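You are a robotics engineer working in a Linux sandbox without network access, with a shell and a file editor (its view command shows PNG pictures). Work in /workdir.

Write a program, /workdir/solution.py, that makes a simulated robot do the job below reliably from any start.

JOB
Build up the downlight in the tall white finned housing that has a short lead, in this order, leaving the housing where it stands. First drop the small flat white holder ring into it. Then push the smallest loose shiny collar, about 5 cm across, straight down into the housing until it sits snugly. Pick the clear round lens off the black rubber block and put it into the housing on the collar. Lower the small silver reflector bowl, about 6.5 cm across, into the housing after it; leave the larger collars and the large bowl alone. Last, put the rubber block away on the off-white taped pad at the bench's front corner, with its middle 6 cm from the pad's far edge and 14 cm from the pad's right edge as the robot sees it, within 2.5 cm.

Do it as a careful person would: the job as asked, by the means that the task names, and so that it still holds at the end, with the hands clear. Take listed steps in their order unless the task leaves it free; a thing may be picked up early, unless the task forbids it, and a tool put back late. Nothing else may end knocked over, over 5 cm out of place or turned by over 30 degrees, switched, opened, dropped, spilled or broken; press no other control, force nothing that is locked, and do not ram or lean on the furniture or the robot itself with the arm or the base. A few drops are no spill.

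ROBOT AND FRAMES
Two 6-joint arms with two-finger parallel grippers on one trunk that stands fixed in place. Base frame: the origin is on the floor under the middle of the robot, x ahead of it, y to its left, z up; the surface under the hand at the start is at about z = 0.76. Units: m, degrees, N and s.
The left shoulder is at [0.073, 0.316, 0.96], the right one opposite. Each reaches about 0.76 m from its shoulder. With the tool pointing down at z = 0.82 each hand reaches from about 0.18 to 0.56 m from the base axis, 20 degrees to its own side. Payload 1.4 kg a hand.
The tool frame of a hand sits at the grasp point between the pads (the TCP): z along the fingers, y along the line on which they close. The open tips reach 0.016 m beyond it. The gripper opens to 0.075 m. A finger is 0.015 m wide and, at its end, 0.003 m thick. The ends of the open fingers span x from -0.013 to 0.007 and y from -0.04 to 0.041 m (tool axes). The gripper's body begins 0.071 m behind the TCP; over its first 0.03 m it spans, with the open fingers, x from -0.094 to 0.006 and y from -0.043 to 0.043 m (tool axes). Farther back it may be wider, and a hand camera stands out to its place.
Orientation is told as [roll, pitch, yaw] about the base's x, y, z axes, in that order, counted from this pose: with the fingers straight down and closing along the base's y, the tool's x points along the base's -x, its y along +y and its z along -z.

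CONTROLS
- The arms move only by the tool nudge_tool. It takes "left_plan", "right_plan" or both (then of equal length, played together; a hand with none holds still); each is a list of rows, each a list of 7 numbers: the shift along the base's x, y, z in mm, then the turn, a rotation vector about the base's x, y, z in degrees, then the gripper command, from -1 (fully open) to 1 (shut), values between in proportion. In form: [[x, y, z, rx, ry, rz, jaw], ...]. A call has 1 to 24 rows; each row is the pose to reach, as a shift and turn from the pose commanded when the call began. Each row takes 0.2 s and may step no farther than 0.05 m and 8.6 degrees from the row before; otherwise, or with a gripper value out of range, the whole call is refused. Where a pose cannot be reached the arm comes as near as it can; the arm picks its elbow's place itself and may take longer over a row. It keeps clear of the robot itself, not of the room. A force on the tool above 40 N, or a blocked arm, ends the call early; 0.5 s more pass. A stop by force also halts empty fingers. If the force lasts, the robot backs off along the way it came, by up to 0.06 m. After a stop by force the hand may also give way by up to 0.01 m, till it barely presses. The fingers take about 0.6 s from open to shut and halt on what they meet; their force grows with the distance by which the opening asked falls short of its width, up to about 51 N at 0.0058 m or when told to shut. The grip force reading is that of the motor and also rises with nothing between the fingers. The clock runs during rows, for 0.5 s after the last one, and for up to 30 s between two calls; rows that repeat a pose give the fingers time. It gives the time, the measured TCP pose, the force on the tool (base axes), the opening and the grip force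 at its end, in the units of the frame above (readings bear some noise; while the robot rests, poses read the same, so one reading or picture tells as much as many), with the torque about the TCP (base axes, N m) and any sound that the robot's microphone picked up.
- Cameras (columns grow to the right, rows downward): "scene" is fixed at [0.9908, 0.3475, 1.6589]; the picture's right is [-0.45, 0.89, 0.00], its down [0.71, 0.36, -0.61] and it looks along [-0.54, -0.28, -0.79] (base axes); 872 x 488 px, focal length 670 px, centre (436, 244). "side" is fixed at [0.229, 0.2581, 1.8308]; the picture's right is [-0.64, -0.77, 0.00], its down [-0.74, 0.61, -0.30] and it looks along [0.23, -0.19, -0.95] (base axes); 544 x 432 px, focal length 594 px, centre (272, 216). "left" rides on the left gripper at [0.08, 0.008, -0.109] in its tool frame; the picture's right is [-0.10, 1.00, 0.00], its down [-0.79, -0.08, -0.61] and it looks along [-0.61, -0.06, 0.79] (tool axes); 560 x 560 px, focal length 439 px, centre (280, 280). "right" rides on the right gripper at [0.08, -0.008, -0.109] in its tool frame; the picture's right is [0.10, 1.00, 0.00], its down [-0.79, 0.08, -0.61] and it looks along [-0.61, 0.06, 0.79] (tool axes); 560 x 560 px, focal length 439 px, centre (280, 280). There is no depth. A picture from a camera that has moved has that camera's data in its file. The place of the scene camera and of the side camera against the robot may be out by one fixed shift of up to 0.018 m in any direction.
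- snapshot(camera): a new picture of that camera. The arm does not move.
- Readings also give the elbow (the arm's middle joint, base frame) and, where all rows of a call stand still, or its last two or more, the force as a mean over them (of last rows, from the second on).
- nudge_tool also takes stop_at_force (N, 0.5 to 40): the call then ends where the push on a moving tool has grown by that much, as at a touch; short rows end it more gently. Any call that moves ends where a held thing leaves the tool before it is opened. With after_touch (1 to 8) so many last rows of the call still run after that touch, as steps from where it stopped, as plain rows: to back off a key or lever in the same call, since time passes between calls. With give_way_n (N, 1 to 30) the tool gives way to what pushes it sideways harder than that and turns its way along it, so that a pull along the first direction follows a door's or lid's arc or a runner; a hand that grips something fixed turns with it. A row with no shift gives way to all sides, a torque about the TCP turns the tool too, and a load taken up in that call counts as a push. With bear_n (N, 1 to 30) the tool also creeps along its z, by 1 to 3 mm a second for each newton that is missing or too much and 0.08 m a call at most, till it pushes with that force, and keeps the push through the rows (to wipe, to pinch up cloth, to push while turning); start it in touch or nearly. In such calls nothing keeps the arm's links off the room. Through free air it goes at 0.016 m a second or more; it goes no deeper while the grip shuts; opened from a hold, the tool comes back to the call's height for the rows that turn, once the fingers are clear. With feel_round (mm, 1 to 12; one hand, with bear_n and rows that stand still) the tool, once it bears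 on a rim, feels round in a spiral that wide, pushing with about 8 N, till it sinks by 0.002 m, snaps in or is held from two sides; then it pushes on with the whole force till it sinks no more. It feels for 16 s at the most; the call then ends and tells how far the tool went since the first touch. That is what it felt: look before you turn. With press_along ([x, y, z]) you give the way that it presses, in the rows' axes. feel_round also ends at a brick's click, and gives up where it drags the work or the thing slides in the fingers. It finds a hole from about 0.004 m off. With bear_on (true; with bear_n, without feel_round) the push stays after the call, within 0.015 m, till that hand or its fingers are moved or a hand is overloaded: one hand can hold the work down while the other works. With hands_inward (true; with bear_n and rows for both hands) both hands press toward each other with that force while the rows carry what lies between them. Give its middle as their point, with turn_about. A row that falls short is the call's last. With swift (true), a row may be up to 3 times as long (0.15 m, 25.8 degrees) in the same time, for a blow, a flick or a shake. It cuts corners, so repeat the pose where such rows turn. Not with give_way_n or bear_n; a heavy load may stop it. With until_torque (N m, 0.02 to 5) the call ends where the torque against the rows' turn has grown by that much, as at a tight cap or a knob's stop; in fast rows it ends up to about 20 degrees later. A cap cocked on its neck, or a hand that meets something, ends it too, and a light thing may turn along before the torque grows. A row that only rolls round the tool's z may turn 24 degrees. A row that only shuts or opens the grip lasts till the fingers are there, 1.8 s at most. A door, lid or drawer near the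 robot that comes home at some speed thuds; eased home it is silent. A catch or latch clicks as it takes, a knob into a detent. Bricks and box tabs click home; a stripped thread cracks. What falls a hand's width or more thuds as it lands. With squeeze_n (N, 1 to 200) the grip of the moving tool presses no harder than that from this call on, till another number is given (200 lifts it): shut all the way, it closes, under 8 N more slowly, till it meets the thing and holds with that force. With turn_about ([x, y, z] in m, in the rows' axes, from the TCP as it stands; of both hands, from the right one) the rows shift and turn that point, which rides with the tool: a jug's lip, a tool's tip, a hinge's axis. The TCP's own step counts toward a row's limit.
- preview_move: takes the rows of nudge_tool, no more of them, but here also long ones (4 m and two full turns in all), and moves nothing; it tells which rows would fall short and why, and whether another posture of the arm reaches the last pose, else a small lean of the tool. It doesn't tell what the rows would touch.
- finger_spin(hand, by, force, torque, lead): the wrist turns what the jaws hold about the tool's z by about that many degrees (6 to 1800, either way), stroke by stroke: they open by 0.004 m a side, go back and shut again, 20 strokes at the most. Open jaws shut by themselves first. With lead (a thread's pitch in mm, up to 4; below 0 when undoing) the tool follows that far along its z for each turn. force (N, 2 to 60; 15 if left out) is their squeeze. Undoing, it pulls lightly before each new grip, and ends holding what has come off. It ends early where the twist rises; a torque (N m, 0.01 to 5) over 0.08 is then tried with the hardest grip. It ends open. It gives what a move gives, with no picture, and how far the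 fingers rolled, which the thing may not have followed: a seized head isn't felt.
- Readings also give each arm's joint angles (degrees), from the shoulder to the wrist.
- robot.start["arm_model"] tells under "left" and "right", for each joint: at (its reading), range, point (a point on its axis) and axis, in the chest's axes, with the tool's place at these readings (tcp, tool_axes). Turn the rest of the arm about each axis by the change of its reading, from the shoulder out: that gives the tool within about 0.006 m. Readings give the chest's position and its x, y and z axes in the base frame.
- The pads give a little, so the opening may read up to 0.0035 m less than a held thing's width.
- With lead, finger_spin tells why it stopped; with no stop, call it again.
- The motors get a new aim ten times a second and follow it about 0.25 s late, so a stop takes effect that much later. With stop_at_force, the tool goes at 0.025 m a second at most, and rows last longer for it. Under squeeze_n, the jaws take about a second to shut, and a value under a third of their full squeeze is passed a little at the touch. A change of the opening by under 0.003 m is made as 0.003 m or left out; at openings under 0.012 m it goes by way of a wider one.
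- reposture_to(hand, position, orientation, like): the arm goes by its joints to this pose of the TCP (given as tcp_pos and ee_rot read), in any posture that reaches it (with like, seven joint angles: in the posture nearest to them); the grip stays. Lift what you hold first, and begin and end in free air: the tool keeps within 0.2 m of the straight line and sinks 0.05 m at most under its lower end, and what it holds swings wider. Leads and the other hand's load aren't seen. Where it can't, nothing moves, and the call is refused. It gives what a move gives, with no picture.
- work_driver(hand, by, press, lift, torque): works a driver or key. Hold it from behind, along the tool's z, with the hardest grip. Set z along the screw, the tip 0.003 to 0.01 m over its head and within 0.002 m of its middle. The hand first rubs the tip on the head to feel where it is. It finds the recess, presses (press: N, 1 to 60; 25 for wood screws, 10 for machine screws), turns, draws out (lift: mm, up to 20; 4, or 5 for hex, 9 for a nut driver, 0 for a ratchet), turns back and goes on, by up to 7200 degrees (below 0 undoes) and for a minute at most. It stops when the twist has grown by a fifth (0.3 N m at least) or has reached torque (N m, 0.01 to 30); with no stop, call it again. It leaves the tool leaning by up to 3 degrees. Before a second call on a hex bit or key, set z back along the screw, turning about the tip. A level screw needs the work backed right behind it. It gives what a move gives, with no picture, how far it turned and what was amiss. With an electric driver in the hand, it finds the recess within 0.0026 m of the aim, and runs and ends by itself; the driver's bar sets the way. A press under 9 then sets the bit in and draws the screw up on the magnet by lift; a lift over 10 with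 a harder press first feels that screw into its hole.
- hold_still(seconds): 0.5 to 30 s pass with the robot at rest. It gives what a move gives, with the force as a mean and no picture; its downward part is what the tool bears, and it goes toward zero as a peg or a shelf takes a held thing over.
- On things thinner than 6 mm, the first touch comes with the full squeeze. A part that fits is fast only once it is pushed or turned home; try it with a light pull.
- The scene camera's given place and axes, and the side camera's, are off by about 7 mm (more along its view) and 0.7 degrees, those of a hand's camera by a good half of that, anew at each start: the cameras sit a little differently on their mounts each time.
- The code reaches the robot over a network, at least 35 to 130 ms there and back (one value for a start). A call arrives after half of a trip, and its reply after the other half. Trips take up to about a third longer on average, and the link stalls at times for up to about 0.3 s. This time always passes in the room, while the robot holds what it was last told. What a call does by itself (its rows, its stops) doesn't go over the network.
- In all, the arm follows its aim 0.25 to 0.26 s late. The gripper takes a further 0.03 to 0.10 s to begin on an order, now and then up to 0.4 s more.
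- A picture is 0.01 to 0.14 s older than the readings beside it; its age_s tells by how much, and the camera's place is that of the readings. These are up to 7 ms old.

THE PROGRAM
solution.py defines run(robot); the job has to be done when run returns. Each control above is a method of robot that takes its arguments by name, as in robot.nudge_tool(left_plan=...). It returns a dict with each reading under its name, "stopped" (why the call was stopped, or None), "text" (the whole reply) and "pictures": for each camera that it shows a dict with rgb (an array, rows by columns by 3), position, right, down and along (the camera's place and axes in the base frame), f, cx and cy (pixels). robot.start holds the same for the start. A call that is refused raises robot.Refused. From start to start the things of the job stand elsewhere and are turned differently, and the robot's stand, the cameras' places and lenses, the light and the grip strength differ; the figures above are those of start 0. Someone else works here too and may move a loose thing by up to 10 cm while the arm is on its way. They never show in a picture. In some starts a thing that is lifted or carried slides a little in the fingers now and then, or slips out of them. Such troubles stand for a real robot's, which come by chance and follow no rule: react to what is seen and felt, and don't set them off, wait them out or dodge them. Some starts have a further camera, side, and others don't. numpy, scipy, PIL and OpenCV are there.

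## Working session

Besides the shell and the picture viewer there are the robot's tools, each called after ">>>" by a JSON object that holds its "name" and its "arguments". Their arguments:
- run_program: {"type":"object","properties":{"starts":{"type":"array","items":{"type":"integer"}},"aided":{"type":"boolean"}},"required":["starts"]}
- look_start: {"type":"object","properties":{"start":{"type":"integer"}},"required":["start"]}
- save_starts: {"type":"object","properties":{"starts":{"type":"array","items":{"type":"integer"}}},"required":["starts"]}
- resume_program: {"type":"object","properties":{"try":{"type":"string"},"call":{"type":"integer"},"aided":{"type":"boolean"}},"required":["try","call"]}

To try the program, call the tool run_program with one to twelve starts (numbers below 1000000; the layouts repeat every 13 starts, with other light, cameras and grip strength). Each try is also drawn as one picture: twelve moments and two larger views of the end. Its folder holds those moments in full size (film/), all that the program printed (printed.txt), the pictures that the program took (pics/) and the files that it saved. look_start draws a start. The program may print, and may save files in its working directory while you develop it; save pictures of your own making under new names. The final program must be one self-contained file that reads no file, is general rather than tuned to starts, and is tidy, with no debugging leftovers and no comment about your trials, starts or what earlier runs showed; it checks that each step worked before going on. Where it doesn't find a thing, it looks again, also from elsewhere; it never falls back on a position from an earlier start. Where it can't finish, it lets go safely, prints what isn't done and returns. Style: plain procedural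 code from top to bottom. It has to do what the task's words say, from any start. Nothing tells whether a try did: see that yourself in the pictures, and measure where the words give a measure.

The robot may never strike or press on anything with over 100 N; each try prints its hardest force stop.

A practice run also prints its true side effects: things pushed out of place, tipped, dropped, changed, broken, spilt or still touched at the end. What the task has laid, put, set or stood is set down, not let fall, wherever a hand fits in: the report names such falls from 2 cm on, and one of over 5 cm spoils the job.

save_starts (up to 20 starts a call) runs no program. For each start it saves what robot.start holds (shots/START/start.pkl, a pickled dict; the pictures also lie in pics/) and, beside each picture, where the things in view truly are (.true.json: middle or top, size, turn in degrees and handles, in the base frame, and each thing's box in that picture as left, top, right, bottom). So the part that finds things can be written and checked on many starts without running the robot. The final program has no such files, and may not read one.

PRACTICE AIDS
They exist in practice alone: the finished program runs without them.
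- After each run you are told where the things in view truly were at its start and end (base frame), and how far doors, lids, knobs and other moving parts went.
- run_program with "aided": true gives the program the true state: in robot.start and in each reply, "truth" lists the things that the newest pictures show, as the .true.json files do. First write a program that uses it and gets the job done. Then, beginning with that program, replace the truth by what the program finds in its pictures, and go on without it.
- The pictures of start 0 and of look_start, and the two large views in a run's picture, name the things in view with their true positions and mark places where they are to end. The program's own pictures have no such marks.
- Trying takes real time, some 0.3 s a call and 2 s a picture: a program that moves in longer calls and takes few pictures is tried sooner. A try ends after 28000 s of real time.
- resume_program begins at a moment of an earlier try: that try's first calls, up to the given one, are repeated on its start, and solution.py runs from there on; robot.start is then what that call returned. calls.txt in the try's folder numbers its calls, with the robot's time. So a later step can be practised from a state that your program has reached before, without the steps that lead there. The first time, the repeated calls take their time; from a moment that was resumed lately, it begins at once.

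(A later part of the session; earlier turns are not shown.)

```bash
cd /workdir && cat dev/p1.py dev/p2.py
```

```text
"""Builds up the downlight (ring, collar, lens, reflector) and puts the rubber block away on the pad.

The fixed cameras propose where things are; the hand's camera confirms and measures them by fitting their outlines.
A thing's place is the middle of its top. The hand's place is the point between the ends of its fingers.
"""
from contextlib import suppress

import cv2
import numpy as np
from scipy.ndimage import map_coordinates, maximum_filter
from scipy.spatial.transform import Rotation

BENCH = 0.76
TRAVEL = BENCH + 0.115
UP = np.array([0.0, 0.0, 1.0])
FLAT = np.array([1.0, 1.0, 0.0])

# The arm. A rotation is counted from "fingers down, closing along y", like the robot's own readings.
TOOL_DOWN = np.diag([-1.0, 1.0, -1.0])
JOINTS = [0, 1, 3, 4, 5, 6]
TIP = np.array([-0.005, 0.0, -0.016])
FULL_GAP = 0.075
# For each joint: degrees by which it trails its aim, degrees lost when a short move reverses, and N m per degree.
LAG = np.array([0.24, 0.9, 0.33, 0.38, 0.42, 0.28])
PLAY = np.array([0.0, 0.0, 0.0, 0.2, 0.65, 0.0])
STIFFNESS = np.array([1.4, 1.4, 1.4, 0.175, 0.175, 0.175])
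LEAST_BEND, MOST_BEND = 24.0, 150.0
REACH = 0.665
# The tilt at which the wedge of the fingers stands symmetric.
UPRIGHT = 23
# Sections through a finger, in tool axes: z, x of its sloping edge, thickness.
FINGER = np.array([(0.016, 0.001, 0.0025), (-0.006, -0.021, 0.007), (-0.024, -0.039, 0.015), (-0.052, -0.075, 0.029)])

# The things. circles: radius, height from the top, and whether the picture gets lighter outward (1), darker (-1) or either (0).
# underside: the circles that show when it lies the other way up.
# solid: heights and radii of a body that hides parts of the circles.
# looks: weighted cues for the coarse search, each on a band of some radius, height and width.
# grip: depth of the fingertips under the top, opening to go in with, opening to ask for, opening when it holds.
# ahead: how far outward of its middle it is gripped, which lets the leaning fingers go deeper into the housing.
# squeeze: the limit on the grip's force. loosen: the opening that lets it go inside the housing.
# seat: how far under the housing's rim the top of the part comes to lie.
THINGS = {
    "housing": dict(
        height=0.067, radius=0.047, circles=[(0.0461, 0.0, -1), (0.0359, 0.0, 1)],
        looks=[("edge", 0.0461, 0.0, 0.0012, -0.6), ("edge", 0.0359, 0.0, 0.0012, 0.6)]),
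    "ring": dict(
        height=0.003, radius=0.019, circles=[(0.019, 0.0, -1), (0.0088, 0.0, 1)], underside=[(0.019, 0.0, -1), (0.0064, 0.0, 1)],
        looks=[("edge", 0.019, 0.0, 0.0009, -0.65), ("edge", 0.0088, 0.0, 0.0009, 0.4), ("busy", 0.03, 0.0, 0.003, -0.4)],
        grip=(0.0045, 0.052, 0.0, 0.0365), squeeze=15, loosen=0.041, seat=0.049),
    "collar": dict(
        height=0.028, radius=0.0265, circles=[(0.025, -0.0134, 1), (0.0077, 0.0, 0)],
        solid=[(-0.0134, 0.019), (0.0, 0.0105)],
        looks=[("edge", 0.0245, -0.0134, 0.0009, 0.3), ("edge", 0.0077, 0.0, 0.0009, 0.3),
               ("edge", 0.0275, -0.0134, 0.0009, -0.18), ("busy", 0.016, -0.0134, 0.005, 0.68),
               ("busy", 0.038, -0.0134, 0.003, -0.36)],
        grip=(0.019, 0.066, 0.0, 0.051), squeeze=15, loosen=0.0552, seat=0.024),
    "lens": dict(
        height=0.003, radius=0.0225, circles=[(0.0209, 0.0, 1), (0.0221, -0.0004, -1), (0.0221, -0.0019, -1)],
        solid=[(-0.0004, 0.0219)],
        looks=[("edge", 0.0228, 0.0, 0.0009, -1.15), ("busy", 0.008, 0.0, 0.005, -0.25), ("busy", 0.034, 0.0, 0.003, -0.14)],
        grip=(0.005, 0.058, 0.0, 0.0435), ahead=0.0015, squeeze=15, loosen=0.047, seat=0.021),
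    "reflector": dict(
        height=0.025, radius=0.035, circles=[(0.0322, -0.0219, 1), (0.0343, -0.0223, -1), (0.0213, 0.0, 0), (0.0235, 0.0, 0)],
        solid=[(-0.02, 0.0305), (-0.01, 0.0285), (0.0, 0.0225)],
        looks=[("edge", 0.0345, -0.0221, 0.0009, -0.26), ("edge", 0.0213, 0.0, 0.0009, 0.6),
               ("edge", 0.031, -0.0221, 0.0009, 0.48), ("busy", 0.046, -0.0221, 0.003, -0.14)],
        grip=(0.009, 0.02, 0.041, 0.0328), squeeze=200, loosen=0.02, seat=0.007),
    "block": dict(
        height=0.024, radius=0.034,
        looks=[("dark", 0.008, -0.012, 0.007, 1.3), ("dark", 0.056, -0.012, 0.005, -1.3),
               ("busy", 0.06, -0.012, 0.005, -0.7)],
        grip=(0.013, 0.06, 0.0, 0.029), squeeze=15),
}
PARTS = ["ring", "collar", "lens", "reflector"]
BLOCK = np.array([0.06, 0.03, 0.024])
MOUTH = 0.0358
PAD = np.array([0.26, 0.31])
PAD_TOP = BENCH + 0.002
FROM_PAD_EDGES = np.array([-0.06, 0.14, 0.0])

TRIES = 10
# The reflector enters the mouth with its near edge lowered by DIP degrees, each try aiming so far beyond the middle.
DIP = 12
AIMS = (0.0025, 0.0025, 0.004, 0.001, 0.0025, 0.004)
PUSHES = (5, 11, 17)
WORK_AREA = np.array([0.17, -0.42]), np.array([0.8, 0.7])
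# Where the hand looks next when a thing isn't found: bearing from its shoulder toward the other arm, and distance.
OUTLOOKS = [None, (-15, 0.5), (15, 0.55), (35, 0.55), (30, 0.38), (-5, 0.38), (-40, 0.45), (0, 0.66), (25, 0.66)]


# ---------------------------------------------------------------- geometry

def turn(vector):
    return cv2.Rodrigues(np.radians(np.array(vector, float)))[0]


def turn_between(a, b):
    return Rotation.from_matrix(b @ a.T).as_rotvec(degrees=True)


def turn_onto(a, b):
    """The shortest turn from one direction to another."""
    axis = np.cross(a, b)
    return axis / (np.linalg.norm(axis) + 1e-12) * np.degrees(np.arctan2(np.linalg.norm(axis), a @ b))


def attitude(yaw, tilt):
    """The hand turned by yaw, its fingers pointing outward by tilt."""
    return turn([0, 0, yaw]) @ turn([0, -tilt, 0])


def level_distance(a, b):
    return float(np.hypot(a[0] - b[0], a[1] - b[1]))


def clipped(vector, length):
    return vector * min(1.0, length / (np.linalg.norm(vector) + 1e-9))


def ring_of(count):
    angles = np.arange(count) * 2 * np.pi / count
    return np.stack([np.cos(angles), np.sin(angles), 0 * angles], 1)


def box(*sides):
    return np.stack(np.meshgrid(*sides), -1).reshape(-1, 3)


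def finger_corners(sections, gap, side):
    return np.array([(x, side * (gap / 2 + y), z) for z, sloping, thick in sections
                     for x in (sloping, 0.007) for y in (0, thick)])


def hand_points(gap, rotation):
    """Points on the fingers, the gripper's body and the camera, measured from the fingertips."""
    depths = np.arange(0.016, -0.052, -0.001)
    sections = np.stack([np.interp(-depths, -FINGER[:, 0], column) for column in FINGER.T], 1)
    body = box(np.linspace(-0.094, 0.01, 6), np.linspace(-0.075, 0.075, 9), [-0.068])
    camera = box(np.linspace(0.055, 0.11, 4), np.linspace(-0.035, 0.035, 5), [-0.093, -0.125])
    points = np.vstack([finger_corners(sections, gap, -1), finger_corners(sections, gap, 1), body, camera])
    return (points @ TOOL_DOWN - TIP) @ rotation.T


# ---------------------------------------------------------------- the arms

def new_arm(robot, side):
    """lean: how the hand truly stands against its reading. mount: where its camera truly sits."""
    arm = dict(robot=robot, side=side, model=robot.start["arm_model"][side], reply=robot.start,
               chest=np.array(robot.start["chest position"]), lean=np.eye(3), mount=np.zeros(3), calibrated=False,
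               lag=np.array([LAG, LAG]), way=np.zeros(6), most_bend=MOST_BEND, load=None)
    view, (position, rotation) = as_view(robot.start["pictures"][side]), read_pose(arm)
    arm.update(shoulder=arm["chest"] + arm["model"]["point"][0], aim=joint_angles(arm),
               camera=(view["axes"] @ (position - view["position"]), view["axes"] @ rotation))
    return arm


def reading(arm, name):
    return np.array(arm["reply"][arm["side"] + "_" + name], float)


def read_pose(arm):
    return reading(arm, "tcp_pos"), Rotation.from_euler("xyz", reading(arm, "ee_rot"), degrees=True).as_matrix()


def tip_pose(arm):
    position, rotation = read_pose(arm)
    rotation = arm["lean"] @ rotation
    return position + rotation @ TIP, rotation


def bearing(arm, point):
    return np.degrees(np.arctan2(point[1] - arm["shoulder"][1], point[0] - arm["shoulder"][0]))


def forward(arm, angles):
    """The TCP's position and rotation at these joint angles, and the Jacobian."""
    model = arm["model"]
    rotation, shift, axes, points = np.eye(3), arm["chest"], [], []
    for angle, j in zip(angles, JOINTS):
        axis, point = np.array(model["axis"][j]) / np.linalg.norm(model["axis"][j]), np.array(model["point"][j])
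        axes.append(rotation @ axis)
        points.append(rotation @ point + shift)
        rotation = rotation @ turn(axis * (angle - model["at"][j]))
        shift = points[-1] - rotation @ point
    position = rotation @ model["tcp"] + shift
    jacobian = np.vstack([np.cross(axes, position - np.array(points)).T, np.array(axes).T])
    return position, rotation @ np.array(model["tool_axes"]).T @ TOOL_DOWN, jacobian


def least_bend(arm, tip):
    """The elbow is kept from straightening. A hand that leans inward reaches farther than it reads, and needs more bend."""
    inward = arm["lean"] @ UP @ turn([0, 0, bearing(arm, tip)])[:, 0]
    return 2 * np.degrees(np.arccos(np.cos(np.radians(LEAST_BEND / 2)) - 0.5 * max(inward, 0)))


def inverse(arm, tip, rotation):
    """The joint angles that come nearest to a pose of the fingertips, and whether they reach it."""
    position, rotation = tip - rotation @ TIP, arm["lean"].T @ rotation
    limits = np.array(arm["model"]["range"])[JOINTS] + [2.0, -2.0]
    limits[2] = least_bend(arm, tip), arm["most_bend"]
    angles = np.array([bearing(arm, tip) * (1 if arm["side"] == "right" else -1), 40, 70, 50, 90, 0])
    for _ in range(30):
        at, facing, jacobian = forward(arm, angles)
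        error = np.r_[position - at, 0.05 * np.radians(turn_between(facing, rotation))]
        jacobian[3:] *= 0.05
        free = np.ones(6, bool)
        for _ in range(2):
            step = np.zeros(6)
            step[free] = np.degrees(np.linalg.lstsq(jacobian[:, free], error, rcond=1e-4)[0])
            free &= ~((angles <= limits[:, 0]) & (step < 0) | (angles >= limits[:, 1]) & (step > 0))
        if np.abs(step).max() < 0.002:
            break
        angles = np.clip(angles + step * min(1.0, 25 / np.abs(step).max()), *limits.T)
    return angles, np.linalg.norm(error) < 5e-5


def joint_angles(arm):
    """The joint readings, refined by the finer reading of the pose."""
    rounded = reading(arm, "joint angles")[JOINTS]
    at, facing, jacobian = forward(arm, rounded)
    position, rotation = read_pose(arm)
    error = np.r_[(position - at) / 1e-4, np.radians(turn_between(facing, rotation)) / 6e-4]
    jacobian = np.radians(jacobian) / np.repeat([1e-4, 6e-4], 3)[:, None]
    return rounded + np.linalg.solve(jacobian.T @ jacobian + np.eye(6) / 0.04 ** 2, jacobian.T @ error)


def drive(arm, aim):
    """Sets the joints' aims. A move that is stopped, by a knock or by a thing slipping out, raises RuntimeError."""
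    position, rotation, _ = forward(arm, aim)
    try:
        arm["reply"] = arm["robot"].reposture_to(
            hand=arm["side"], position=position.tolist(), like=np.insert(aim, 2, 0.0).tolist(),
            orientation=Rotation.from_matrix(rotation).as_euler("xyz", degrees=True).tolist())
    except arm["robot"].Refused:
        if aim[2] > 135:
            # The folded arm comes too near to the robot itself.
            arm["most_bend"] = aim[2] - 4
        raise
    arm["aim"] = joint_angles(arm) if arm["reply"]["stopped"] else aim
    if arm["reply"]["stopped"]:
        raise RuntimeError(arm["reply"]["stopped"])


def shift_joints(arm, change, fine=False):
    """Turns the joints, aiming each beyond its goal by the lag that its friction has shown so far.

    In a fine move the wrist's joints, which follow closely, just have their aims shifted.
    """
    angles = joint_angles(arm)
    way = np.sign(change) * (np.abs(change) > 0.03)
    entry = (way > 0).astype(int), np.arange(6)
    scale = np.array([1, level_distance(forward(arm, angles + change)[0], arm["shoulder"]) / 0.5, 1, 1, 1, 1])
    aim = np.where(fine & (PLAY > 0), arm["aim"] + change + PLAY * (way - arm["way"]) / 2,
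                   angles + change + way * arm["lag"][entry] * scale)
    drive(arm, np.where(way == 0, arm["aim"], aim))
    shown = (arm["aim"] - joint_angles(arm)) * way / scale
    moved = ((joint_angles(arm) - angles) * way > 0.3) & (shown < LAG + 0.55)
    arm["lag"][entry] += 0.25 * moved * (np.maximum(shown, 0) - arm["lag"][entry])
    arm["way"] = np.where(way == 0, arm["way"], way)


def move(arm, tip, rotation):
    shift_joints(arm, inverse(arm, tip, rotation)[0] - joint_angles(arm))


def relax(arm):
    """Takes off any push by aiming the joints at where they are."""
    drive(arm, joint_angles(arm))
    arm["way"] = np.zeros(6)


def levers(arm):
    """How far the fingertips go for a radian of each joint."""
    position, _, jacobian = forward(arm, joint_angles(arm))
    return jacobian[:3] + np.cross(jacobian[3:].T, tip_pose(arm)[0] - position).T


def trim(arm, miss):
    """A short move by the wrist alone. The shoulder joins in only where the height is to change."""
    lever, joints, change = levers(arm), [3, 4, 1] if miss[2] else [3, 4], np.zeros(6)
    change[joints] = np.linalg.solve(lever[:len(joints), joints], miss[:len(joints)])
    change *= np.abs(change) * np.linalg.norm(lever, axis=0) > 0.0004
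    height = tip_pose(arm)[0][2]
    shift_joints(arm, np.degrees(change), fine=True)
    if miss[2] > 0.002 and tip_pose(arm)[0][2] - height < 0.3 * miss[2]:
        arm["lag"][0, 1] += 0.2


def settle(arm, tip, within, tries=4):
    """Trims the fingertips' place. Returns how far they stay above it, as they do when something bears them."""
    for _ in range(tries):
        miss = tip - tip_pose(arm)[0]
        miss[2] *= abs(miss[2]) > 0.002
        if np.linalg.norm(miss) < within:
            break
        trim(arm, miss)
    return tip_pose(arm)[0][2] - tip[2]


def touch_down(arm, lowest):
    """Goes down in short steps till the hand is borne or has reached the lowest height, and takes the push off."""
    stalls = 0
    while stalls < 2 and tip_pose(arm)[0][2] > lowest:
        height = tip_pose(arm)[0][2]
        trim(arm, -(0.003 + 0.0015 * stalls) * UP)
        stalls = stalls + 1 if height - tip_pose(arm)[0][2] < 0.001 else 0
    if stalls:
        relax(arm)


def push_down(arm, force):
    """Aims the soft joints so that their torques add up to a push straight down at the fingertips."""
    torques = -force * levers(arm)[2]
    drive(arm, joint_angles(arm) + torques / STIFFNESS + np.sign(torques) * np.minimum(LAG, np.abs(torques)))


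def rise(arm, height=TRAVEL):
    tip, rotation = tip_pose(arm)
    if tip[2] < height - 0.008:
        move(arm, tip * FLAT + height * UP, rotation)


def travel(arm, tip, rotation):
    """Goes to a pose by way of a height that clears everything on the bench."""
    rise(arm)
    start, facing = tip_pose(arm)
    end, swing = tip * FLAT + max(tip[2], TRAVEL) * UP, turn_between(facing, rotation)
    legs = int(max(np.linalg.norm(end - start) / (0.08 if arm["load"] else 0.16), np.linalg.norm(swing) / 60)) + 1
    for share in np.arange(1, legs) / legs:
        angles, reached = inverse(arm, start + share * (end - start), turn(share * swing) @ facing)
        if reached or arm["load"]:
            with suppress(arm["robot"].Refused):
                shift_joints(arm, angles - joint_angles(arm))
    move(arm, end, rotation)
    if tip[2] < TRAVEL:
        move(arm, tip, rotation)


def rest(arm, shoulder):
    """Folds the arm up over its shoulder, clear of the work and of the cameras' view of it."""
    rise(arm, TRAVEL + 0.03)
    drive(arm, np.array([shoulder, -28, 100, 85, 90, 0]))


def set_gap(arm, gap, **options):
    jaw = float(np.clip(1 - 2 * gap / FULL_GAP, -1, 1))
    arm["reply"] = arm["robot"].nudge_tool(**{arm["side"] + "_plan": [[0] * 6 + [jaw]] * 4}, **options)


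def least_tilt(arm, point, least=UPRIGHT):
    """How far the fingers must point outward to work at a point."""
    yaw = bearing(arm, point)
    beyond = point + turn([0, 0, yaw]) @ [0.004, 0, 0.04]
    for tilt in range(least, 48, 2):
        angles, reached = inverse(arm, beyond, attitude(yaw, tilt))
        if reached or angles[2] > 120:
            return tilt
    return 48


def look_at(arm, point, into=False):
    """Brings a point into the hand camera's view, beside any load; into rolls the camera round to look down a bore."""
    roll, sight = (108, [0.001, 0.067, -0.073]) if into else (0, [0.03, -0.085, -0.11] if arm["load"] else [0.03, 0.0, -0.15])
    for tilt in range(12 if into else 0, 50, 3):
        rotation = attitude(bearing(arm, point), tilt) @ turn([0, 0, roll])
        angles, reached = inverse(arm, point - rotation @ sight, rotation)
        if reached and (into or angles[2] > 55):
            break
    travel(arm, point - rotation @ sight, rotation)
```

```bash
cd /workdir && cat dev/p3.py
```

```text
# ---------------------------------------------------------------- pictures

def as_view(picture):
    grey = cv2.GaussianBlur(np.asarray(picture["rgb"], np.float32).mean(2), (0, 0), 0.8)
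    return dict(grey=grey, slopes=np.gradient(grey)[::-1], free=np.ones(grey.shape, np.uint8), f=picture["f"],
                centre=np.array([picture["cx"], picture["cy"]]) - 0.5, position=np.array(picture["position"], float),
                axes=np.array([picture["right"], picture["down"], picture["along"]], float))


def project(view, points):
    local = (points - view["position"]) @ view["axes"].T
    return view["centre"] + view["f"] * local[..., :2] / np.maximum(local[..., 2:], 1e-3)


def sample(image, pixels):
    return map_coordinates(image, [pixels[..., 1], pixels[..., 0]], order=1, mode="constant")


def cover(view, points, margin=5):
    """Marks the part of the picture that the hull of the points takes up as hidden."""
    hull = cv2.convexHull(np.clip(project(view, points), -3000, 3000).astype(np.int32))
    cv2.fillConvexPoly(view["free"], hull, 0)
    cv2.polylines(view["free"], [hull], True, 0, 2 * margin)


def hide(view, name, top):
    """Returns the view without what the thing takes up in it."""
    view, thing = dict(view, free=view["free"].copy()), THINGS[name]
    cover(view, np.vstack([top + (thing["radius"] + 0.0015) * ring_of(16) - drop * UP for drop in (0, thing["height"])]), 2)
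    return view


def hand_view(arm):
    """A picture from the hand, with the camera's pose corrected and the gripper masked."""
    view = as_view(arm["robot"].snapshot(camera=arm["side"])["pictures"][arm["side"]])
    position, rotation = view["position"] + view["axes"].T @ arm["camera"][0], view["axes"].T @ arm["camera"][1]
    tool = arm["lean"] @ rotation @ TOOL_DOWN
    view["position"] = position + arm["lean"] @ (view["position"] - position) + tool @ arm["mount"]
    view["axes"] = view["axes"] @ arm["lean"].T
    view.update(tcp=position, tool=tool, gap=float(reading(arm, "finger_gap")))
    for side in (-1, 1):
        for k in range(len(FINGER) - 1):
            cover(view, position + finger_corners(FINGER[k:k + 2], view["gap"], side) @ tool.T)
    cover(view, position + box([-0.094, 0.007], [-0.07, 0.07], [-0.052, -0.1]) @ tool.T)
    return view


def normals(view, points, tangents, outward):
    pixels = project(view, points)
    along = project(view, points + 1e-4 * tangents) - pixels
    across = np.stack([along[:, 1], -along[:, 0]], 1) / (np.linalg.norm(along, axis=1)[:, None] + 1e-12)
    side = np.sum(across * (project(view, points + 1e-4 * outward) - pixels), 1)
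    return pixels, across * np.sign(side)[:, None]


def nearest_edges(view, pixels, across, polarity, reach):
    """Looks along each normal for the nearest edge that runs the right way. Returns the edges and their strength."""
    offsets = np.arange(-reach - 0.25, reach + 0.3, 0.25)
    places = pixels[:, None] + offsets[:, None] * across[:, None]
    x, y = (sample(slope, places) for slope in view["slopes"])
    slope, skew = x * across[:, :1] + y * across[:, 1:], np.abs(x * across[:, 1:] - y * across[:, :1])
    slope = np.where(polarity[:, None] == 0, np.abs(slope), slope * polarity[:, None])
    before, peak, after = slope[:, :-2], slope[:, 1:-1], slope[:, 2:]
    strength = peak * (peak >= before) * (peak > after) * (skew[:, 1:-1] < 0.4 * peak)
    best = np.arange(len(pixels)), np.argmax(np.sqrt(np.clip(strength, 0, 12)) * np.exp(-(offsets[1:-1] / reach) ** 2), 1)
    fine = 0.5 * (before - after)[best] / np.minimum((before - 2 * peak + after)[best], -1e-6)
    return pixels + (offsets[1:-1][best[1]] + 0.25 * np.clip(fine, -1, 1))[:, None] * across, strength[best]


def fit_edges(view, outline, guess, spread, reaches, slack=1.0):
    """Fits outline(values) -> (points, tangents, outward, polarity, visible) to the picture's edges.

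    The rows of spread are the likely errors of the guess.
    Returns the values and the share of the visible outline that lies on an edge.
    """
    values, used = np.array(guess, float), np.zeros(len(spread))
    for reach in reaches:
        points, tangents, outward, polarity, visible = outline(values)
        pixels, across = normals(view, points, tangents, outward)
        seen = visible & (sample(view["free"], pixels) > 0)
        edges, strength = nearest_edges(view, pixels, across, polarity, reach)
        weight, scale = seen * np.clip(strength / 4 - 0.25, 0, 1), max(0.35, reach / 5)
        slopes = np.array([np.sum((project(view, outline(values + 0.01 * step)[0]) - pixels) * across, 1)
                           for step in spread]).T / 0.01
        miss, change = np.sum((pixels - edges) * across, 1), np.zeros(len(spread))
        for _ in range(5):
            robust = weight / (1 + ((miss + slopes @ change) / scale) ** 2) / (3 * scale) ** 2
            change = np.linalg.solve(slopes.T @ (slopes * robust[:, None]) + np.eye(len(spread)),
                                     -slopes.T @ (robust * miss) - used)
        values, used = values + change @ spread, used + change
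    good = seen & (strength > 2) & (np.abs(miss + slopes @ change) < slack)
    return values, good.sum() / max(seen.sum(), 0.4 * visible.sum(), 1)


def best_fit(view, outline, starts, shifts, spread):
    """Tries each start of an outline at every shift, and fits the few that match the picture's edges best."""
    x, y = view["slopes"]
    steep = np.hypot(x, y) + 1e-3
    strong, disc = np.clip(steep / 3 - 0.33, 0, 1) * view["free"], cv2.getStructuringElement(cv2.MORPH_ELLIPSE, (5, 5))
    facing = np.array([cv2.dilate(strong * np.clip(((x * a + y * b) / steep - 0.87) / 0.1, 0, 1), disc)
                       for a, b, _ in ring_of(16).tolist()])
    matches = []
    for start in starts:
        points, tangents, outward, polarity, visible = outline(start)
        keep = np.flatnonzero(visible)[::2]
        across = normals(view, points, tangents, outward)[1][keep] * np.where(polarity[keep] < 0, -1, 1)[:, None]
        way = np.round(np.arctan2(across[:, 1], across[:, 0]) * 8 / np.pi).astype(int) % 16
        pixels = np.clip(np.round(project(view, points[keep] + shifts[:, None])), 0, np.array(x.shape[::-1]) - 1).astype(int)
        scores = np.maximum(*(facing[k, pixels[..., 1], pixels[..., 0]]
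                              for k in (way, (way + 8 * (polarity[keep] == 0)) % 16))).mean(1)
        matches += [(scores[k], np.r_[start[:3] + shifts[k], start[3:]]) for k in np.argsort(-scores)[:3]]
    starts = [start for _, start in sorted(matches, key=lambda match: -match[0])[:8]] + starts[:1]
    return max((fit_edges(view, outline, start, spread, (5, 4, 3, 2, 2)) for start in starts), key=lambda fit: fit[1])


def calibrate_mount(arm, view):
    """Finds where the hand's camera sits from the outline of the open fingers."""
    rows = []
    for side in (-1, 1):
        corners = np.array([(-0.019, 0, -0.004), (0.001, 0, 0.016), (0.007, 0, 0.016), (0.007, 0.0025, 0.016),
                            (0.007, 0.0066, -0.004)])
        corners = (corners + [0, view["gap"] / 2, 0]) * [1, side, 1]
        outward = [(0, -side, 0), (0, -side, 0), (0, 0, 1), (0, side, 0)]
        for a, b, out, count in zip(corners, corners[1:], outward, (14, 4, 4, 14)):
            rows += [(a + (b - a) * (k + 0.5) / count, (b - a) / np.linalg.norm(b - a), out) for k in range(count)]
    points, tangents, outward = (np.array(column) @ view["tool"].T for column in zip(*rows))
    ones = np.ones(len(points))

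    def outline(shift):
        return view["tcp"] + points + shift, tangents, outward, ones, ones > 0

    view = dict(view, free=np.ones_like(view["free"]))
    side = np.arange(-12, 13) * 0.001
    shift, quality = best_fit(view, outline, [np.zeros(3)], box(side, side, side[::3]) @ view["axes"], 0.01 * np.eye(3))
    if quality > 0.6:
        arm["mount"] = arm["mount"] - view["tool"].T @ shift
    return quality > 0.6


def round_outline(view, thing, circles):
    """The circles of a round thing as a function of (place, tilt about x and y, unused yaw)."""
    spokes = ring_of(72)
    local = np.vstack([radius * spokes + height * UP for radius, height, _ in circles])
    outward = np.vstack([spokes] * len(circles))
    tangents = np.cross(UP, outward)
    polarity = np.repeat([circle[2] for circle in circles], len(spokes))

    def outline(values):
        rotation = turn([values[3], values[4], 0])
        points = values[:3] + local @ rotation.T
        rays, visible = (view["position"] - points) @ rotation, np.ones(len(local), bool)
        for height, radius in thing.get("solid", []):
            passing = local + rays * ((height - local[:, 2]) / rays[:, 2])[:, None]
            visible &= (height <= local[:, 2]) | (np.hypot(*passing.T[:2]) > radius + 0.001)
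        return points, tangents @ rotation.T, outward @ rotation.T, polarity, visible

    return outline


def block_outline(view):
    """The silhouette of the block as a function of (place, tilt about x and y, yaw)."""
    rows = []
    for along, first, second in (np.roll(np.eye(3), k, 0) for k in range(3)):
        for a, b in ((first, second), (first, -second), (-first, second), (-first, -second)):
            rows += [((a + b + share * along) * (BLOCK - 0.001) / 2 - BLOCK * UP / 2, along, a, b)
                     for share in np.linspace(-0.85, 0.85, int(along @ BLOCK / 0.0025))]
    columns = [np.array(column) for column in zip(*rows)]

    def outline(values):
        rotation = turn([values[3], values[4], 0]) @ turn([0, 0, values[5]])
        local, tangents, a, b = (column @ rotation.T for column in columns)
        rays = view["position"] - values[:3] - local
        return values[:3] + local, tangents, a + b, np.ones(len(a)), np.sum(rays * a, 1) * np.sum(rays * b, 1) < 0

    return outline


def outlines_of(view, name):
    thing = THINGS[name]
    return [round_outline(view, thing, thing[face]) for face in ("circles", "underside") if face in thing] or [block_outline(view)]


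def best_of(fits):
    """The best fit of a thing: its place, its tilt, its yaw and how much of its outline fits."""
    values, quality = max(fits, key=lambda fit: fit[1])
    return dict(top=values[:3], tilt=np.r_[values[3:5], 0], yaw=values[5], quality=quality)


def measure_standing(view, name, guess, span, depth=0.016, tilt=3.0):
    """Fits a thing that stands about level, within span of a guess across the line of sight and depth in height."""
    distance = np.linalg.norm(guess - view["position"])
    sight, pitch = (guess - view["position"]) / distance, 3.5 * distance / view["f"]
    steep = min(sight[2], -0.3)
    side, along = (np.arange(-round(extent / step), round(extent / step) + 1) * step
                   for extent, step in ((span, pitch), (-depth / steep, 0.008)))
    level = view["axes"][:2] - np.outer(view["axes"][:2, 2] / steep, sight)
    shifts = box(side, side, along) @ np.vstack([level, sight])
    starts = [np.r_[guess, 0, 0, yaw] for yaw in (range(-90, 90, 6) if name == "block" else [0])]
    spread = np.diag([0.02, 0.02, max(depth, 0.0003), tilt, tilt, 10])
    return best_of(best_fit(view, outline, starts, shifts, spread) for outline in outlines_of(view, name))


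def measure_inside(view, housing, name):
    """Fits a part on its seat, as seen through the housing's mouth. Returns how far off the middle it lies, or None."""
    upright, mouth = turn(housing["tilt"]), np.zeros_like(view["free"])
    cv2.fillConvexPoly(mouth, project(view, housing["top"] + MOUTH * ring_of(36) @ upright.T).astype(np.int32), 1)
    view, seat = dict(view, free=view["free"] & mouth), housing["top"] - THINGS[name]["seat"] * upright @ UP
    if name == "reflector":
        # Its outline is much like the lens's, but its light side covers the dark gap round the collar.
        part = measure_standing(view, name, seat, 0.005, depth=0.001, tilt=2.0)
        bands = (project(view, housing["top"] - 0.02 * UP + radius * ring_of(72)) for radius in (0.027, 0.0335))
        inner, outer = (np.median(sample(view["grey"], band)[sample(view["free"], band) > 0]) for band in bands)
        there = inner > outer
    else:
        part = measure_standing(view, name, seat, 0.012, depth=0.004)
        there = part["quality"] > (0.45 if name == "collar" else 0.7)
    if not there or name == "collar" and measure_inside(view, housing, "ring") is not None:
        return None
    return upright.T @ (part["top"] - seat) * FLAT


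def measure_held(view, name, guess, axis, enough):
    """Fits a thing in the fingers. Unless enough of it fits as before, it has shifted with the pads or slid down them."""
    closing, outlines = view["tool"][:, 1], outlines_of(view, name)
    before = np.r_[guess, turn_onto(UP, axis)[:2], np.degrees(np.arctan2(-closing[0], closing[1]))]
    still = np.diag([1e-4, 1e-4, 1e-4, 0.2, 0.2, 3])
    found = best_of((before, fit_edges(view, outline, before, still, (2, 2), 1.5)[1]) for outline in outlines)
    if found["quality"] > enough:
        return found
    # Too little of the smaller parts shows to tell their distance from the camera, so they keep their place outward.
    ways, spread = np.array([closing, UP, np.cross(closing, UP)]), np.diag([0.002, 0.002, 0.002, 1.5, 1.5, 3.0])
    spread[:3, :3] = ways * [[0.002], [0.002], [0.002 if name in ("reflector", "block") else 0.00015]]
    shifts = box(np.arange(-3, 4), np.arange(-6, 4), [0]) @ ways * 0.001
    return best_of(best_fit(view, outline, [before], shifts, spread) for outline in outlines)


def top_view(view, image, low, size, height, cell):
    """The picture as seen from straight above, for things at the given height."""
    x, y = np.mgrid[:size[0], :size[1]] * cell
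    pixels = project(view, np.stack([x + low[0], y + low[1], np.full(x.shape, height)], -1)).astype(np.float32)
    return cv2.remap(image, pixels[..., 0], pixels[..., 1], cv2.INTER_LINEAR)


def search(view, name, top, low, high, cell=0.0015):
    """Places between two corners where the picture looks like the thing, as (score, place), the best first."""
    size, layers, total = tuple(int(n) for n in (np.subtract(high, low) / cell)), {}, 0
    fineness = cell * view["f"] / (view["position"][2] - top)
    grey = cv2.GaussianBlur(view["grey"], (0, 0), max(0.1, 0.3 * fineness))
    for cue, radius, height, width, weight in THINGS[name]["looks"]:
        if height not in layers:
            light = cv2.GaussianBlur(np.log(top_view(view, grey, low, size, top + height, cell) + 15), (0, 0), 0.6)
            free = cv2.erode(top_view(view, view["free"], low, size, top + height, cell), np.ones((5, 5)))
            dark = np.minimum((cv2.morphologyEx(light, cv2.MORPH_CLOSE, np.ones((47, 47))) - light) / 0.4, 1)
            layers[height] = dark, np.array(np.gradient(light)), free.astype(np.float32)
        dark, slopes, free = layers[height]
        half = int((radius + 3 * width) / cell) + 2
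        spokes = np.mgrid[-half:half + 1, -half:half + 1].astype(np.float32)
        length = np.maximum(np.hypot(*spokes), 1e-3)
        band = np.exp(-0.5 * ((length * cell - radius) / width) ** 2)
        band /= band.sum()
        steep = np.hypot(*slopes)
        pairs = dict(edge=zip(slopes / np.maximum(steep, 0.05), band * spokes / length),
                     busy=[(np.minimum(steep / 0.08, 1), band)], dark=[(dark, band)])[cue]
        share = cv2.filter2D(free, -1, band, borderType=cv2.BORDER_CONSTANT)
        value = sum(cv2.filter2D(image * free, -1, kernel, borderType=cv2.BORDER_CONSTANT) for image, kernel in pairs)
        total = total + np.where(share > 0.35, weight * value / np.maximum(share, 0.7 if cue == "edge" else 0.1), -9)
    peaks = np.argwhere((total == maximum_filter(total, 25)) & (total > 0.45))
    return sorted(((float(total[tuple(peak)]), np.r_[low + peak * cell, top]) for peak in peaks), key=lambda p: -p[0])


def pad_goal(view):
    """Where the block belongs as this picture has it, from the pad's far and right edges; None if they don't show."""
    low, size, cell = np.array([0.05, -0.65]), (190, 250), 0.004
    free = top_view(view, view["free"], low, size, PAD_TOP, cell).astype(np.float32)
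    light = np.log(top_view(view, view["grey"], low, size, PAD_TOP, cell) + 15)
    light = np.clip(light - np.median(light[free > 0]), -0.1, 0.5) * free
    grid, matches = np.moveaxis(np.mgrid[-60:61, -60:61] * cell, 0, -1), []
    for yaw in range(-30, 31, 5):
        beyond = (np.abs(grid @ turn([0, 0, yaw])[:2, :2]) - PAD / 2).max(-1)
        inner, outer = (beyond < 0) & (beyond > -0.04), (beyond > 0) & (beyond < 0.03)
        score = cv2.filter2D(light, -1, (inner / inner.sum() - outer / outer.sum()).astype(np.float32))
        matches.append((score.max(), *(low + cell * np.array(np.unravel_index(score.argmax(), size))), yaw))
    score, *guess = max(matches)
    shares = np.linspace(-0.9, 0.9, 50)[:, None]
    outward = np.repeat([[1.0, 0, 0], [0, -1.0, 0], [0, 1.0, 0]], len(shares), 0)
    tangents = np.cross(UP, outward)
    unit = outward + np.vstack([shares] * 3) * tangents

    def outline(values):
        rotation = turn([0, 0, values[2]])
        points = np.r_[values[:2], PAD_TOP] + unit * np.r_[PAD[0], values[3], 0] / 2 @ rotation.T
        return points, tangents @ rotation.T, outward @ rotation.T, -np.ones(len(unit)), np.ones(len(unit), bool)

    values, quality = fit_edges(view, outline, np.r_[guess, PAD[1]], np.diag([0.02, 0.02, 5, 0.015]), (8, 6, 4, 3, 2), 1.5)
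    if score < 0.12 or quality < 0.45:
        return None
    return np.r_[values[:2], PAD_TOP] + turn([0, 0, values[2]]) @ ([PAD[0] / 2, -values[3] / 2, 0] + FROM_PAD_EDGES)
```

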